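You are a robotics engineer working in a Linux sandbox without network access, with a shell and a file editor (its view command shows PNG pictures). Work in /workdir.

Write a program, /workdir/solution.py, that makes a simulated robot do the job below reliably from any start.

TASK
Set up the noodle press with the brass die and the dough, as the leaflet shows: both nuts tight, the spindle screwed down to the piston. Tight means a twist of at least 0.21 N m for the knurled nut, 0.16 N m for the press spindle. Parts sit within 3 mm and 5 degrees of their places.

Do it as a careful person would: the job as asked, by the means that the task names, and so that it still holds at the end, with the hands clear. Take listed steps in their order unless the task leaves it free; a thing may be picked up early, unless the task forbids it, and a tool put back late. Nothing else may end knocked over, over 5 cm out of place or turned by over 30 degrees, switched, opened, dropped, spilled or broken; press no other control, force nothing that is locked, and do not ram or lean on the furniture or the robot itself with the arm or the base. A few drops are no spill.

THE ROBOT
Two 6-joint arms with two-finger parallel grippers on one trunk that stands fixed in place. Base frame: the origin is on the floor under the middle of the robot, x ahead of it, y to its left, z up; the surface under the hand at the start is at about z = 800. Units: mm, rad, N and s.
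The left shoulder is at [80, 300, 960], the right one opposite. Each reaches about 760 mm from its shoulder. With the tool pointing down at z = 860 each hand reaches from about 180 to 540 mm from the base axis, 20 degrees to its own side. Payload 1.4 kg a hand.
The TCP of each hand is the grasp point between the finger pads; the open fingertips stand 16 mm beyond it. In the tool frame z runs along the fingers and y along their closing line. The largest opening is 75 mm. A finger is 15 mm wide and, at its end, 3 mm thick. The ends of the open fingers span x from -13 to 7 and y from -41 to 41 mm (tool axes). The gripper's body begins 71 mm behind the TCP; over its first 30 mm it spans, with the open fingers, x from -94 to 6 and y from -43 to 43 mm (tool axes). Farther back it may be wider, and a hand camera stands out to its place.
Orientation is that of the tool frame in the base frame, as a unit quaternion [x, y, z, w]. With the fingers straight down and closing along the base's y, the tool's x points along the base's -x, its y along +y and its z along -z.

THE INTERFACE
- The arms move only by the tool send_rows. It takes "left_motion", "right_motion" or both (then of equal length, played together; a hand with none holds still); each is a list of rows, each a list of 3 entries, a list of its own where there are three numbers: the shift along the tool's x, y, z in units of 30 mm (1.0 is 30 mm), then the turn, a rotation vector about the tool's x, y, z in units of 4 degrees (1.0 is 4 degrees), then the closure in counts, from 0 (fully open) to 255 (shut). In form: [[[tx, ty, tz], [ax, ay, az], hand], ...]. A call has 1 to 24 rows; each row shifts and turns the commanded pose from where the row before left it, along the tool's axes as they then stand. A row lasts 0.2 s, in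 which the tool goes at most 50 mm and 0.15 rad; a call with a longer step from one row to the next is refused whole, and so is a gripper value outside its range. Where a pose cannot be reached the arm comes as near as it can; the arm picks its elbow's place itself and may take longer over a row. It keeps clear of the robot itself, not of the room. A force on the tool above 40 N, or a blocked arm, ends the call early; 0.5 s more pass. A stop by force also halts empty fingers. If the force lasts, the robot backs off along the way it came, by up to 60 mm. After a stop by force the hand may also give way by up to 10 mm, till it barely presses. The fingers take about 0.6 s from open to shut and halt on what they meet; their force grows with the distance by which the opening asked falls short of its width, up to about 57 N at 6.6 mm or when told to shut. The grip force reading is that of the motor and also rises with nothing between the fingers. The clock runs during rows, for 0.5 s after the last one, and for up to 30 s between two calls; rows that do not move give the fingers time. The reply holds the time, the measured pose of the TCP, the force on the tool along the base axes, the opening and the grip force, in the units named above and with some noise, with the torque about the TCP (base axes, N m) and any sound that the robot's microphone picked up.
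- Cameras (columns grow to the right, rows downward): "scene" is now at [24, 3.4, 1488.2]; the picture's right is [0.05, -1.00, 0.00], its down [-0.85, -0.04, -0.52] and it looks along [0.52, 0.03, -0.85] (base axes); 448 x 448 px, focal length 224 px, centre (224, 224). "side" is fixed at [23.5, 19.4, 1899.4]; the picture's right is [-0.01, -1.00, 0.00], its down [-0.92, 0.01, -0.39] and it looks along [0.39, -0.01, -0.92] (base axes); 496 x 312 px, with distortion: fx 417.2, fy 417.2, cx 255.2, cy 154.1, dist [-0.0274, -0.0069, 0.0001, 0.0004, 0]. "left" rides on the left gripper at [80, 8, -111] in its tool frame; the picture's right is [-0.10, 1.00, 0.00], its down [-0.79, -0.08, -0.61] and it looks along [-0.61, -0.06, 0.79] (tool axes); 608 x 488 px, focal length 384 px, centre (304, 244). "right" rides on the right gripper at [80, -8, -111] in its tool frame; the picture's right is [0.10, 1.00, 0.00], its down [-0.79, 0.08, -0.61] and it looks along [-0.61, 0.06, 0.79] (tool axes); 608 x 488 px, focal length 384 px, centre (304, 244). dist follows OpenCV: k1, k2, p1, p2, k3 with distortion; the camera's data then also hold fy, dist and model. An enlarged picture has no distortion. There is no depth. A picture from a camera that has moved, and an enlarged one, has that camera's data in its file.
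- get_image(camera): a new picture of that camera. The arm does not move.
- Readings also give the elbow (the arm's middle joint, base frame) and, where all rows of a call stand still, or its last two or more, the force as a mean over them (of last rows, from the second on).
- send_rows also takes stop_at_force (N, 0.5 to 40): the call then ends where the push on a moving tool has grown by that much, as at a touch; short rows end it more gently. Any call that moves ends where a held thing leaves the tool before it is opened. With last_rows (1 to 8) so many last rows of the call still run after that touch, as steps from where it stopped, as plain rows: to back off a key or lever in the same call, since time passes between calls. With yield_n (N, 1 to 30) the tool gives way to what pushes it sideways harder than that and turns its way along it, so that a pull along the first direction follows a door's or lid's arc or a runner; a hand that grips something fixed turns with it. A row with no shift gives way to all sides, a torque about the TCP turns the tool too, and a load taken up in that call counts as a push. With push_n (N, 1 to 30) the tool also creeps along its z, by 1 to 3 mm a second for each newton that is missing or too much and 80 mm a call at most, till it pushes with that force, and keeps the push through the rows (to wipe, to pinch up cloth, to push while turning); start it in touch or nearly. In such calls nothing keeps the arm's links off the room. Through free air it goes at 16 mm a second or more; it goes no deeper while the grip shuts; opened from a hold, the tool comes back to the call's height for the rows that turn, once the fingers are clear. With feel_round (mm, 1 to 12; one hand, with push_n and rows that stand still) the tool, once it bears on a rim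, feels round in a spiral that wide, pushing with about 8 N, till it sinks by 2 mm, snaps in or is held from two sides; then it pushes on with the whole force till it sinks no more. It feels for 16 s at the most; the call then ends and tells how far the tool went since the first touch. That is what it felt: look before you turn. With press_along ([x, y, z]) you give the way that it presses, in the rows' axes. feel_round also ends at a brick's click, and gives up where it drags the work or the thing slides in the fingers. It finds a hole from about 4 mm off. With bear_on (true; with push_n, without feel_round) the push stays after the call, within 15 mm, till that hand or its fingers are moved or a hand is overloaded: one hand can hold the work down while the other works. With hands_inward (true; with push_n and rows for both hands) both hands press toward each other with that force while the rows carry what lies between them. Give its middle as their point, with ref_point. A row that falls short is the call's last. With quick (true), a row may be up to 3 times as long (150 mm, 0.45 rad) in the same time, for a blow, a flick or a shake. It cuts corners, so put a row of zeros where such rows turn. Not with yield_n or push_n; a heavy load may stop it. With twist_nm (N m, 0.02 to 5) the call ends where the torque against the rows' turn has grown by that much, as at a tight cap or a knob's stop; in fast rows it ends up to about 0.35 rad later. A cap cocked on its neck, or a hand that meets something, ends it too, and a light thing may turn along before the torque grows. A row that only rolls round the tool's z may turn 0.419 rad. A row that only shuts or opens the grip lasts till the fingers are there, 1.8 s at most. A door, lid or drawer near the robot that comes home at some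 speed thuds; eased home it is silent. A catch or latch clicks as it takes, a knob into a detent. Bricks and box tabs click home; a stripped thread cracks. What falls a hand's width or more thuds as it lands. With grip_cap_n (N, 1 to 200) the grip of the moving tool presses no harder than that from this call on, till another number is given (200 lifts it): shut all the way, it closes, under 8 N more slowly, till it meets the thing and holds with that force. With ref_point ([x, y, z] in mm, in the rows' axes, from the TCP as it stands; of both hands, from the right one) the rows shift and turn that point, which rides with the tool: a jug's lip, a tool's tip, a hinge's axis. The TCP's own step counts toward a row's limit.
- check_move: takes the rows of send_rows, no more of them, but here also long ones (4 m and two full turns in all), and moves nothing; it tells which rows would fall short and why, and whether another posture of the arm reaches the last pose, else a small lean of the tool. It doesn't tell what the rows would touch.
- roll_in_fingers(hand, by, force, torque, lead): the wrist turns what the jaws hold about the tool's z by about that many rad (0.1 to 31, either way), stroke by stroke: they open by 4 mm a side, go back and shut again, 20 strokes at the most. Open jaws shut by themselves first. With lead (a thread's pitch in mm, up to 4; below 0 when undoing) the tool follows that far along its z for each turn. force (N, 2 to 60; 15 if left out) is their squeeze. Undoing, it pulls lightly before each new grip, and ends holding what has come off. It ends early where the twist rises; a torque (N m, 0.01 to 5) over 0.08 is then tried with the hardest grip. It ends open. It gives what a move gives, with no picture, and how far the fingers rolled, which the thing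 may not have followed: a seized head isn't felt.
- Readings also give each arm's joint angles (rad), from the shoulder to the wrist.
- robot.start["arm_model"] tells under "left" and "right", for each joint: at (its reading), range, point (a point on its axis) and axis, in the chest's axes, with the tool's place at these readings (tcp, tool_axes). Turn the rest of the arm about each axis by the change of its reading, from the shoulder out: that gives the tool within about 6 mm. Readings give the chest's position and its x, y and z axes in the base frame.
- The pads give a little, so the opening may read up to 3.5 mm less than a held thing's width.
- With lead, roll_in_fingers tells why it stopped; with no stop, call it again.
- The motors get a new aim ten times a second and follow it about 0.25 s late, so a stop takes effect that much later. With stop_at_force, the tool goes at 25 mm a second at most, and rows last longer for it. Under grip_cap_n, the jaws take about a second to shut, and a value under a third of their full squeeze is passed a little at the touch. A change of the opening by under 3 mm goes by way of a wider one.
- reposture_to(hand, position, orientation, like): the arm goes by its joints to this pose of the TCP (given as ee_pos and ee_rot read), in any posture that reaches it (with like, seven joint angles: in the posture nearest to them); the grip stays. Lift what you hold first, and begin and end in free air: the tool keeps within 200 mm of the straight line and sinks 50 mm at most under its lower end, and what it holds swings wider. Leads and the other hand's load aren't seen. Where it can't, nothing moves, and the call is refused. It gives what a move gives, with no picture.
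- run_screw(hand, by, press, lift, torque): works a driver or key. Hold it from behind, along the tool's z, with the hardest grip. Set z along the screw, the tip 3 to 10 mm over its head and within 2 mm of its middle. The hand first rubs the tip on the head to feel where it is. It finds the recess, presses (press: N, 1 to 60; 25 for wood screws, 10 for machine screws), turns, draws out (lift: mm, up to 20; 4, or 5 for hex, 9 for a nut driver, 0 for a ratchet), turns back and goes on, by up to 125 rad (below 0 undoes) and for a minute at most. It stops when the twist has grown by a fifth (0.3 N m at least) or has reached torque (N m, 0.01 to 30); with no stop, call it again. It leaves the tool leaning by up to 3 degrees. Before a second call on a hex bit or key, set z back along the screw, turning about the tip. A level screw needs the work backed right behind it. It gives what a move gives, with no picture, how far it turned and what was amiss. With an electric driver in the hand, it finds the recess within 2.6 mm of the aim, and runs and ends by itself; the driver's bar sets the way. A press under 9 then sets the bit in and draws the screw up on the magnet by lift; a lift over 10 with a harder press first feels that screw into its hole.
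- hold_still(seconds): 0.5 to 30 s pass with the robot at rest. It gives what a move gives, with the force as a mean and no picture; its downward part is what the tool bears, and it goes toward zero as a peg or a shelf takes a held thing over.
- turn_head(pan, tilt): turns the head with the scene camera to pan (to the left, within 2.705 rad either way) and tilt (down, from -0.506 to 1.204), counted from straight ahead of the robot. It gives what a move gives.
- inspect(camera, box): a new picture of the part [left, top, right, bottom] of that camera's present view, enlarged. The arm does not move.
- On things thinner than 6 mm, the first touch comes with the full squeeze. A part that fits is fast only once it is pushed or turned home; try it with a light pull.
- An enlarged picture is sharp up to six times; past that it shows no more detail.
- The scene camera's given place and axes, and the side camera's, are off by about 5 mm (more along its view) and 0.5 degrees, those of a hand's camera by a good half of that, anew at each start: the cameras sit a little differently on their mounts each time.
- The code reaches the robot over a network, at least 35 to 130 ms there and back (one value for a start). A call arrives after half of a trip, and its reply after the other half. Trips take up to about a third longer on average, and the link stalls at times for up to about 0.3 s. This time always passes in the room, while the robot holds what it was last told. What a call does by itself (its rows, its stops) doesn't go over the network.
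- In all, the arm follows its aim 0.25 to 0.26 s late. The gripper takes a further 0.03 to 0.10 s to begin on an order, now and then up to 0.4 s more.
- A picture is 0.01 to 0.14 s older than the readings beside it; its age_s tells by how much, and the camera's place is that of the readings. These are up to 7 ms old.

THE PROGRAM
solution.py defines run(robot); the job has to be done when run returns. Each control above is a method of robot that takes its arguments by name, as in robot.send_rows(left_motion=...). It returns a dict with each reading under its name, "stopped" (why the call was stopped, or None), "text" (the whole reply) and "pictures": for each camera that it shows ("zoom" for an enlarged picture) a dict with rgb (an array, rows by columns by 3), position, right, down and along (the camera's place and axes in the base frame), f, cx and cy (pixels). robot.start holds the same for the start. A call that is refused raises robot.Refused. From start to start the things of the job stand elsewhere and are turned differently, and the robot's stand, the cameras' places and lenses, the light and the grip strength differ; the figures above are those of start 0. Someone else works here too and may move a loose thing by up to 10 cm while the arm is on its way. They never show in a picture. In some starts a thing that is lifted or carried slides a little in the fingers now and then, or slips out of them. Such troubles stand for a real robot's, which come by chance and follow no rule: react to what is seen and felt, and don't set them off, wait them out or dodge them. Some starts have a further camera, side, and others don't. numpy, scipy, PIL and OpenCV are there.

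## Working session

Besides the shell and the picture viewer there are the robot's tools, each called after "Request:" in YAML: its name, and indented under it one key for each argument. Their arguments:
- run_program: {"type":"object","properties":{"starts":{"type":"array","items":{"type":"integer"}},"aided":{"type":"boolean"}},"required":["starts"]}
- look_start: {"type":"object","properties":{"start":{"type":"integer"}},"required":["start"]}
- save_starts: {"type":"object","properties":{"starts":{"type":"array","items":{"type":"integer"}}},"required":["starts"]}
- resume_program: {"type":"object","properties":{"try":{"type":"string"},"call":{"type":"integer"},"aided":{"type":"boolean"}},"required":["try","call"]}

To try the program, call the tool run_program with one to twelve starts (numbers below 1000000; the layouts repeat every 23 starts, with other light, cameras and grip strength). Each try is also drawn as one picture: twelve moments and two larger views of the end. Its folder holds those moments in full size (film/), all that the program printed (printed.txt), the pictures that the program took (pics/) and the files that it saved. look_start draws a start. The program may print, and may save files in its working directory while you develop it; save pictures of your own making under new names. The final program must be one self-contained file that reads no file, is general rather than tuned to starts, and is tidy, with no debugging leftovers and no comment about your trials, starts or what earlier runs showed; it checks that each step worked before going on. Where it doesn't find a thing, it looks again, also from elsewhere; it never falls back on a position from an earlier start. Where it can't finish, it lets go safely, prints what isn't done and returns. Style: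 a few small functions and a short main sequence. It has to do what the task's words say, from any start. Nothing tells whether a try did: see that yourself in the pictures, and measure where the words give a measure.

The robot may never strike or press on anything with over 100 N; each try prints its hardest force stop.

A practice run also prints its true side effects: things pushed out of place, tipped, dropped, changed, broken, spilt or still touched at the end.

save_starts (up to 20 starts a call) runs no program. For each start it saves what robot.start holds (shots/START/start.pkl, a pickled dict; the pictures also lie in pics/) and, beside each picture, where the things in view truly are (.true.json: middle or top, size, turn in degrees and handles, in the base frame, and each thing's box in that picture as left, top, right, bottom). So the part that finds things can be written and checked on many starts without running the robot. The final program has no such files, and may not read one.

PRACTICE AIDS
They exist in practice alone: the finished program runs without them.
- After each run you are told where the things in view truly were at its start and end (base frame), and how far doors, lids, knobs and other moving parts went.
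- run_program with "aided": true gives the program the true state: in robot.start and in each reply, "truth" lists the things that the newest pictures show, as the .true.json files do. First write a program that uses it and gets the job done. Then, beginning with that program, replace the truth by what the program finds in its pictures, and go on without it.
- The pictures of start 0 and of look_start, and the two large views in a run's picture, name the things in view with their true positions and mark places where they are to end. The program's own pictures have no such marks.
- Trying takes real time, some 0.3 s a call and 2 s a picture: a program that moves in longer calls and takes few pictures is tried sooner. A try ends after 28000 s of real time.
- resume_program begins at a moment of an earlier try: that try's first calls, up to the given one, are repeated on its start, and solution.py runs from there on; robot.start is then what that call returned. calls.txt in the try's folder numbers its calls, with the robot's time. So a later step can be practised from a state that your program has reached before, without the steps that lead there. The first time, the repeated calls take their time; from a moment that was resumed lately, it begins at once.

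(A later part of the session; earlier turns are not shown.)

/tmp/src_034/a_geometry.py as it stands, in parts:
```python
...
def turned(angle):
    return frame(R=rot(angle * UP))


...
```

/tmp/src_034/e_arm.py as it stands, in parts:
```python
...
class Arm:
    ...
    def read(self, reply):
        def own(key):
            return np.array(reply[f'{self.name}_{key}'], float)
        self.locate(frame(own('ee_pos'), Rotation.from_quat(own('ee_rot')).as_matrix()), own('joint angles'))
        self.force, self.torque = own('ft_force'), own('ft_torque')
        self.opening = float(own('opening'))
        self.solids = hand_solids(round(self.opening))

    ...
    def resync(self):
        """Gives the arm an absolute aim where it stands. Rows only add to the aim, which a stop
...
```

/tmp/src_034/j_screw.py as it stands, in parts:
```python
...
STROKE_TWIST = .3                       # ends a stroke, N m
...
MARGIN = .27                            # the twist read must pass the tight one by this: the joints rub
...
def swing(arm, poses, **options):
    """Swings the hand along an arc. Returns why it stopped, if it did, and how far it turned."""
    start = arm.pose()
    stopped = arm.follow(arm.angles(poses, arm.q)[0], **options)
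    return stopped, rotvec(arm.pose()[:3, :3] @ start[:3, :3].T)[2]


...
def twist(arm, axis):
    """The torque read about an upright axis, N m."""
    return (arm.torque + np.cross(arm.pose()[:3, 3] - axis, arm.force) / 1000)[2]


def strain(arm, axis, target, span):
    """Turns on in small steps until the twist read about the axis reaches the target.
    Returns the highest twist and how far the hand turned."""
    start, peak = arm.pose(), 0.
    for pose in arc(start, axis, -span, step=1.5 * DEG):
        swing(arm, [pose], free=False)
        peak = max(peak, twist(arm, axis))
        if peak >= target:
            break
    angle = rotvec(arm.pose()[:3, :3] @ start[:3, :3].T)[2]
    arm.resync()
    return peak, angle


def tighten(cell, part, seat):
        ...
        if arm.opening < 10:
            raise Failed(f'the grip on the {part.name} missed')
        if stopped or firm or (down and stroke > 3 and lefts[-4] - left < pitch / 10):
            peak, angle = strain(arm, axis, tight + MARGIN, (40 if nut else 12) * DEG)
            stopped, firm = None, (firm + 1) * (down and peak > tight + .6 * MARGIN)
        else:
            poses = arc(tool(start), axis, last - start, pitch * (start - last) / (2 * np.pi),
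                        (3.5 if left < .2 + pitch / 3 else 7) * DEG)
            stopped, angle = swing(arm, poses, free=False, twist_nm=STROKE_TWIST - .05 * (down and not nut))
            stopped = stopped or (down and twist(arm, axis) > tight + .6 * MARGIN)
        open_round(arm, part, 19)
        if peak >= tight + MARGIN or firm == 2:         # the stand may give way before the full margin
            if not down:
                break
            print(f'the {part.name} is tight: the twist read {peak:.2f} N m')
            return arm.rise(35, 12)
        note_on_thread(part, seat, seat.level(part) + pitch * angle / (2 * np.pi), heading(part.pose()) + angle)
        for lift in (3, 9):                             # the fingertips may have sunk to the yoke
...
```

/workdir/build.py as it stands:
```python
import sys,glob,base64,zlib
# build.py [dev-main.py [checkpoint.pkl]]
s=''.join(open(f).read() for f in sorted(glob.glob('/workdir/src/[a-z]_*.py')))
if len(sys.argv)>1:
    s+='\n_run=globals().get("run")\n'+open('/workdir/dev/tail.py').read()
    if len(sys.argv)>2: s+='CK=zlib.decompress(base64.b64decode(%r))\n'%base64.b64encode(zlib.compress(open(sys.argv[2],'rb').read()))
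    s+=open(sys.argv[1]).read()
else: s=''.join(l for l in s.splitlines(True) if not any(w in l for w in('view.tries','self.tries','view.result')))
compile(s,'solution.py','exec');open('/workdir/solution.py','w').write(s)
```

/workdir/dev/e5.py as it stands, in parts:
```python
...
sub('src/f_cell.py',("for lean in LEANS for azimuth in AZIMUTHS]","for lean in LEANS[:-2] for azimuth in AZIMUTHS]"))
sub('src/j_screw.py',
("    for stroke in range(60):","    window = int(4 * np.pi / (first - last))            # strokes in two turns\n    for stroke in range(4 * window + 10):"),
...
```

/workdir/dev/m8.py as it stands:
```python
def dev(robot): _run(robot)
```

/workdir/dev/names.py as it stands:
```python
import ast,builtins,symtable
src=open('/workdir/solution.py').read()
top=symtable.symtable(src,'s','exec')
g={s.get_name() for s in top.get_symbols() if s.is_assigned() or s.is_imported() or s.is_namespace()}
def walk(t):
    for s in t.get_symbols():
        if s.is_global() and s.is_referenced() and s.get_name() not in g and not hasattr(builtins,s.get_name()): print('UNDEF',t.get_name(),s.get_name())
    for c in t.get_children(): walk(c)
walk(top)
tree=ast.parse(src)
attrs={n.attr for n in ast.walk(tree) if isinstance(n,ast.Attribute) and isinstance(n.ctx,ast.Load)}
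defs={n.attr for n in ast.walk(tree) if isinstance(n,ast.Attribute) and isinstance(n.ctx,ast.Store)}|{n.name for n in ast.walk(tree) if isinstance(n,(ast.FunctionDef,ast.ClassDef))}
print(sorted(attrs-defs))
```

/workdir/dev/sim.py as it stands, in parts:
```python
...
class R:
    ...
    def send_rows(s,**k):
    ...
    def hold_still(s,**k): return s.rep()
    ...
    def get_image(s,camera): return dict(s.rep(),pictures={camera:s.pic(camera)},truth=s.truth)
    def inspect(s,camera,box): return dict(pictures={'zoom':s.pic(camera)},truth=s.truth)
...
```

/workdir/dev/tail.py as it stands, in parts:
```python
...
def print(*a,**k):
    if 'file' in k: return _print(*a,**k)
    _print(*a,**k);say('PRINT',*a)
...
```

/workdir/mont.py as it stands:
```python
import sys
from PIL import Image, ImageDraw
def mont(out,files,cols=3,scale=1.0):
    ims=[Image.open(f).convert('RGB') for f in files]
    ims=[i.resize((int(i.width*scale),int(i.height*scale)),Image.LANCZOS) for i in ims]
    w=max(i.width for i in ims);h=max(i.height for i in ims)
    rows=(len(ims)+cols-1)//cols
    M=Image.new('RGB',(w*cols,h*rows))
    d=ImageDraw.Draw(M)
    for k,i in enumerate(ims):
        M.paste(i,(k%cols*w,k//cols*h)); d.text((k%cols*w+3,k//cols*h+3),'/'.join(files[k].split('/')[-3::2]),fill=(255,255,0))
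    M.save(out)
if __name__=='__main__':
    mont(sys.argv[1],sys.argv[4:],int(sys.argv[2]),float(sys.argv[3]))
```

```bash
cd /workdir && python3 - <<'E'
import glob,os,json
from mont import mont
fs=sorted(glob.glob('runs/035_start129/pics/*.png'),key=lambda f:int(os.path.basename(f).split('_')[0]))
n=lambda f:int(os.path.basename(f).split('_')[0])
sel=[f for f in fs if 958<=n(f)<=991]
print([os.path.basename(f) for f in sel])
mont('v/a.png',sel[:15],3,.6)
E
awk '$1>900' runs/035_start129/calls.txt | awk '{printf "%s:%s:%s ",$1,$2,substr($4,1,4)}'
```

```text
['958_left.png', '959_zoom.png', '960_zoom.png', '965_left.png', '966_zoom.png', '967_zoom.png', '972_left.png', '973_zoom.png', '974_zoom.png', '979_left.png', '980_zoom.png', '981_zoom.png', '988_left.png', '989_zoom.png', '990_zoom.png']
901:1338.6:send 902:1338.6:get_ 903:1339.7:insp 904:1340.3:insp 905:1342.7:send 906:1347.4:send 907:1348.4:send 908:1352.2:send 909:1352.2:get_ 910:1352.9:insp 911:1353.8:insp 912:1356.7:send 913:1360.9:send 914:1362.0:send 915:1365.8:send 916:1365.9:get_ 917:1366.9:insp 918:1367.7:insp 919:1369.6:send 920:1373.8:send 921:1374.7:send 922:1378.5:send 923:1378.5:get_ 924:1379.6:insp 925:1380.5:insp 926:1383.7:send 927:1389.3:send 928:1390.8:send 929:1391.6:repo 930:1392.7:send 931:1393.9:send 932:1394.0:get_ 933:1395.3:insp 934:1396.6:insp 935:1399.3:send 936:1401.4:send 937:1404.3:send 938:1405.0:repo 939:1405.8:repo 940:1405.9:insp 941:1406.0:insp 942:1406.0:insp 943:1406.1:insp 944:1406.1:insp 945:1406.2:insp 946:1406.2:insp 947:1406.3:insp 948:1409.9:get_ 949:1412.0:send 950:1412.8:repo 951:1412.8:insp 952:1413.9:insp 953:1415.2:insp 954:1417.1:get_ 955:1419.0:send 956:1424.5:send 957:1425.2:send 958:1426.0:repo 959:1426.1:get_ 960:1426.7:insp 961:1427.7:insp 962:1430.2:send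 963:1430.2:get_ 964:1431.1:insp 965:1431.8:insp 966:1434.1:send 967:1434.2:get_ 968:1434.9:insp 969:1435.6:insp 970:1438.6:send 971:1443.8:send 972:1444.9:send 973:1446.5:send 974:1446.5:get_ 975:1448.3:insp 976:1449.1:insp 977:1451.1:send 978:1452.3:send 979:1454.7:send 980:1455.8:send 981:1457.0:send 982:1458.1:send 983:1459.3:send 984:1460.5:send 985:1461.6:send 986:1462.8:send 987:1463.9:send 988:1465.1:send 989:1465.9:repo 990:1467.0:send 991:1468.6:send 992:1469.3:send 993:1471.5:send 994:1474.5:send 995:1475.3:repo 996:1476.7:send 997:1477.5:repo 
```

View /workdir/v/a.png

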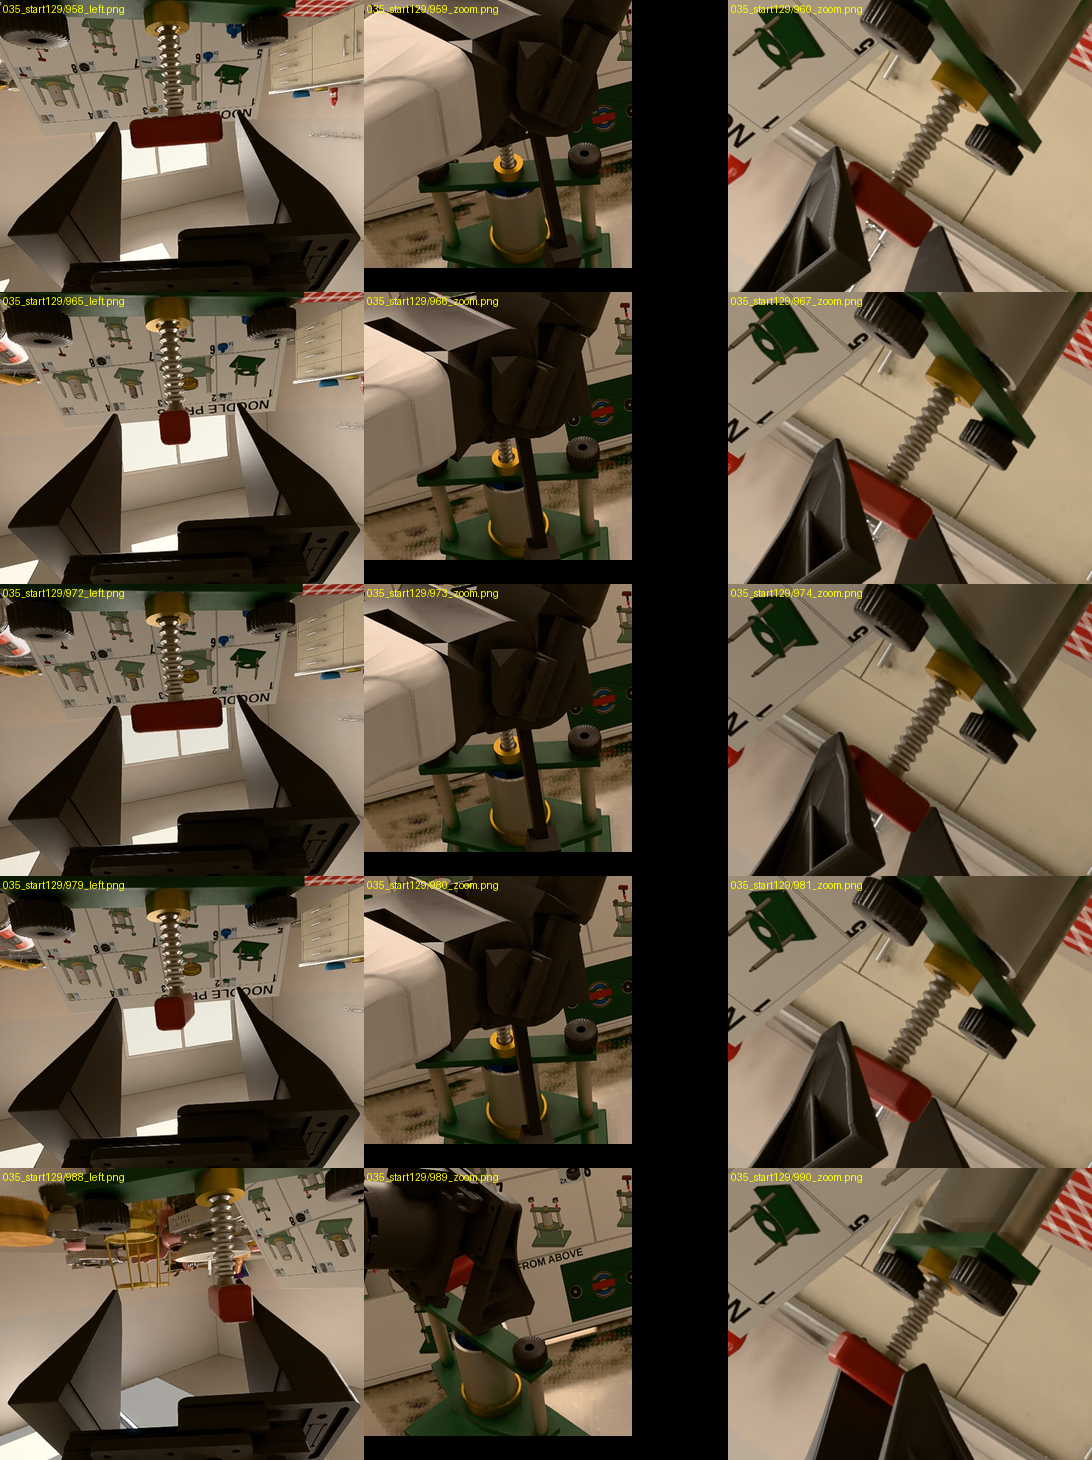

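```bash
cd /workdir && cp solution.py /workdir/dev/solution_035.py && cat > solution.py <<'E'
def run(robot):
    s = robot.start
    print({k: v for k, v in s.items() if k.startswith('left') or k in ('stopped', 'time_s')})
    print(s.get('text'))
    robot.get_image(camera='right')
    robot.get_image(camera='left')
    robot.inspect(camera='scene', box=[130, 130, 250, 250])
    r = robot.hold_still(seconds=.5)
    print({k: v for k, v in r.items() if k.startswith('left')})
    r = robot.send_rows(left_motion=[[[0, 0, 0], [0, 0, 0], 0]] * 4)
    print({k: v for k, v in r.items() if k.startswith('left')})
    robot.get_image(camera='right')
    robot.get_image(camera='left')
    robot.inspect(camera='scene', box=[130, 130, 250, 250])
E
```

```text
(no output)
```

Request:
resume_program:
  try: "035_start129"
  call: 927

```text
start 129: the program ran to its end; ended at 1392 s after 8 calls; force stops 0; side effects: none; picture: runs/036_start129/film.png
truly, at the start (base frame, mm): press stand middle [531.0, 100.0, 895.0], turned -91.0 degrees; round noodle die middle [366.0, 374.0, 810.0], turned -148.0 degrees; press barrel middle [398.0, 88.0, 842.0], turned 150.0 degrees; rice dough roll middle [586.0, 315.0, 824.0], turned -127.0 degrees; press piston middle [394.0, -1.0, 817.0], turned -120.0 degrees; press yoke middle [414.0, -200.0, 809.0], turned 104.0 degrees; knurled nut middle [332.0, -77.0, 808.0], turned -148.0 degrees; knurled nut middle [347.0, -289.0, 808.0], turned -91.0 degrees; press spindle middle [558.0, -169.0, 854.0], turned -63.0 degrees; flat noodle die middle [400.0, 205.0, 810.0], turned -90.0 degrees; dough board middle [510.0, 310.0, 804.0], turned -86.0 degrees; spindle block middle [558.0, -169.0, 822.0], turned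 -78.0 degrees; steel bowl middle [640.0, -545.0, 830.0], turned 90.0 degrees; leaflet middle [795.0, 137.0, 933.0], turned -70.0 degrees; round chopping block middle [520.0, -710.0, 825.0], turned 90.0 degrees
truly, at the end (base frame, mm): press stand middle [550.0, 124.0, 895.0], turned -126.0 degrees; round noodle die middle [550.0, 125.0, 889.0], turned 77.0 degrees; press barrel middle [549.0, 125.0, 931.0], turned 105.0 degrees; rice dough roll middle [550.0, 125.0, 913.0], turned 178.0 degrees; press piston middle [548.0, 124.0, 954.0], turned -136.0 degrees; press yoke middle [550.0, 125.0, 984.0], turned 54.0 degrees; knurled nut middle [590.0, 180.0, 991.0], turned 152.0 degrees; knurled nut middle [510.0, 69.0, 991.0], turned -81.0 degrees; press spindle middle [550.0, 125.0, 1015.0], turned -45.0 degrees; flat noodle die middle [400.0, 205.0, 810.0], turned -90.0 degrees; leaflet middle [795.0, 137.0, 933.0], turned -70.0 degrees; dough board middle [510.0, 310.0, 804.0], turned -86.0 degrees; spindle block middle [555.0, -167.0, 822.0], turned -77.0 degrees
{'stopped': None, 'time_s': 1389.3, 'left_ee_pos': [546.1, 127.5, 1047.3], 'left_ee_rot': [0.36, 0.803, -0.211, 0.427], 'left_ft_force': [-5.8, 0.2, 1.1], 'left_ft_torque': [-0.02, -0.43, 1.86], 'left_opening': 16.3, 'left_gripper_force': 53.6, 'left_joint angles': [0.197, 0.365, 0.0, 1.384, 0.524, 1.012, -0.382], 'left_elbow': [172.8, 279.7, 1206.7], "left joints allow a turn about the tool's z of": [1.571, -2.618]}
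time_s: 1389.3
left_ee_pos: [546.1, 127.5, 1047.3]
left_ee_rot: [0.36, 0.803, -0.211, 0.427]
left_ft_force: [-5.8, 0.2, 1.1]
left_ft_torque: [-0.02, -0.43, 1.86]
left_opening: 16.3
left_gripper_force: 53.6
left_joint angles: [0.197, 0.365, 0.0, 1.384, 0.524, 1.012, -0.382]
left_elbow: [172.8, 279.7, 1206.7]
right_ee_pos: [322.9, -281.2, 1101.3]
right_ee_rot: [-0.564, 0.621, 0.117, 0.531]
right_ft_force: [0.7, 0.9, -0.5]
right_ft_torque: [0.02, -0.02, 0.01]
right_opening: 74.9
right_gripper_force: 0.1
right_joint angles: [-0.449, -0.403, 0.0, 1.932, 1.253, 0.45, -1.698]
right_elbow: [-16.5, -264.7, 1204.4]
left joints allow a turn about the tool's z of: [1.571, -2.618]
chest position: [-0.3, -0.0, 960.1]
chest axes: [[1.0, 0.0, 0.0001], [0.0, 1.0, 0.0], [-0.0001, 0.0, 1.0]]
head pan, tilt: [-0.002, 1.0]
{'left_ee_pos': [546.1, 127.8, 1047.3], 'left_ee_rot': [0.363, 0.801, -0.213, 0.426], 'left_ft_force': [-6.0, 0.6, 0.4], 'left_mean force': [-5.63, 0.22, 0.09], 'left_ft_torque': [0.08, -0.36, 1.86], 'left_opening': 16.3, 'left_gripper_force': 53.6, 'left_joint angles': [0.194, 0.367, 0.0, 1.379, 0.531, 1.005, -0.389], 'left_elbow': [173.3, 278.3, 1205.0]}
{'left_ee_pos': [536.4, 109.4, 1048.6], 'left_ee_rot': [0.415, 0.761, -0.257, 0.427], 'left_ft_force': [-2.3, 0.7, -0.8], 'left_mean force': [-2.24, 0.49, -1.01], 'left_ft_torque': [-0.03, 0.0, 0.05], 'left_opening': 75.1, 'left_gripper_force': 0.1, 'left_joint angles': [0.201, 0.379, 0.0, 1.379, 0.532, 0.873, -0.469], 'left_elbow': [175.3, 276.3, 1205.4], "left joints allow a turn about the tool's z of": [1.571, -2.618]}
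```

```bash
cd /workdir && cp dev/solution_035.py solution.py; ls -d runs/036*; ls runs/036*/pics | tail -20
```

```text
runs/036_start129
991_right.json
991_right.png
992_left.json
992_left.png
993_zoom.json
993_zoom.png
996_right.json
996_right.png
997_left.json
997_left.png
998_zoom.json
998_zoom.png
```

```bash
cd /workdir && python3 - <<'E'
p='src/j_screw.py'
s=open(p).read()
old="""def strain(arm, axis, target, span):"""
new='''def feel_down(arm, axis, poses, limit):
    """Swings a few poses at a time until the twist read passes the limit: a spindle that is down
    would turn the stand along. Returns whether it ended early, and how far the hand turned."""
    angle = 0.
    for first in range(0, len(poses), 3):
        stopped, more = swing(arm, poses[first:first + 3], free=False, twist_nm=STROKE_TWIST - .05)
        angle += more
        if stopped or twist(arm, axis) > limit:
            return True, angle
    return False, angle


def strain(arm, axis, target, span):'''
assert s.count(old)==1; s=s.replace(old,new)
old="""            stopped, angle = swing(arm, poses, free=False, twist_nm=STROKE_TWIST - .05 * (down and not nut))
"""
new="""            if down and not nut:
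                stopped, angle = feel_down(arm, axis, poses, tight + MARGIN)
            else:
                stopped, angle = swing(arm, poses, free=False, twist_nm=STROKE_TWIST)
"""
assert s.count(old)==1; s=s.replace(old,new)
s=s.replace("""        if stopped or twist(arm, axis) > limit:
            return True, angle
""","""        if stopped or twist(arm, axis) > limit:
            arm.resync()
            return True, angle
""")
open(p,'w').write(s)
E
python3 build.py dev/m8.py && timeout 400 python3 dev/sim.py 11 10; grep -E "PRINT|Trace|Error|DONE" /tmp/simrun/log.txt | head -14; python3 build.py; python3 dev/names.py | grep UNDEF; diff dev/solution_035.py solution.py; awk 'length>118' solution.py | wc -l
```

```text
the nut is tight: the twist read 1.00 N m
the second nut is tight: the twist read 1.00 N m
the spindle is tight: the twist read 1.00 N m
0.  -0.6]

   42 #58 DONE die [ 0.  0. 79.] tilt 0.0
   70 #104 DONE barrel [ 0.  0. 88.] tilt 0.0
   92 #142 DONE dough [ 0.  0. 88.] tilt 0.0
  119 #187 DONE piston [  0.   0. 136.] tilt 0.0
  148 #231 DONE yoke [  0.    0.  174.3] tilt 0.0
  191 #293 PRINT the nut is tight: the twist read 1.00 N m
  193 #294 DONE nut [ -0.    0.  178.6] tilt 0.0
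  243 #359 PRINT the second nut is tight: the twist read 1.00 N m
  245 #360 DONE second nut [  0.    0.  178.9] tilt 0.0
  348 #487 PRINT the spindle is tight: the twist read 1.00 N m
  349 #488 DONE spindle [  0.    0.  171.7] tilt 0.0
1779a1780,1792
> def feel_down(arm, axis, poses, limit):
>     """Swings a few poses at a time until the twist read passes the limit: a spindle that is down
>     would turn the stand along. Returns whether it ended early, and how far the hand turned."""
>     angle = 0.
>     for first in range(0, len(poses), 3):
>         stopped, more = swing(arm, poses[first:first + 3], free=False, twist_nm=STROKE_TWIST - .05)
>         angle += more
>         if stopped or twist(arm, axis) > limit:
>             arm.resync()
>             return True, angle
>     return False, angle
> 
> 
1826c1839,1842
<             stopped, angle = swing(arm, poses, free=False, twist_nm=STROKE_TWIST - .05 * (down and not nut))
---
>             if down and not nut:
>                 stopped, angle = feel_down(arm, axis, poses, tight + MARGIN)
>             else:
>                 stopped, angle = swing(arm, poses, free=False, twist_nm=STROKE_TWIST)
0
```

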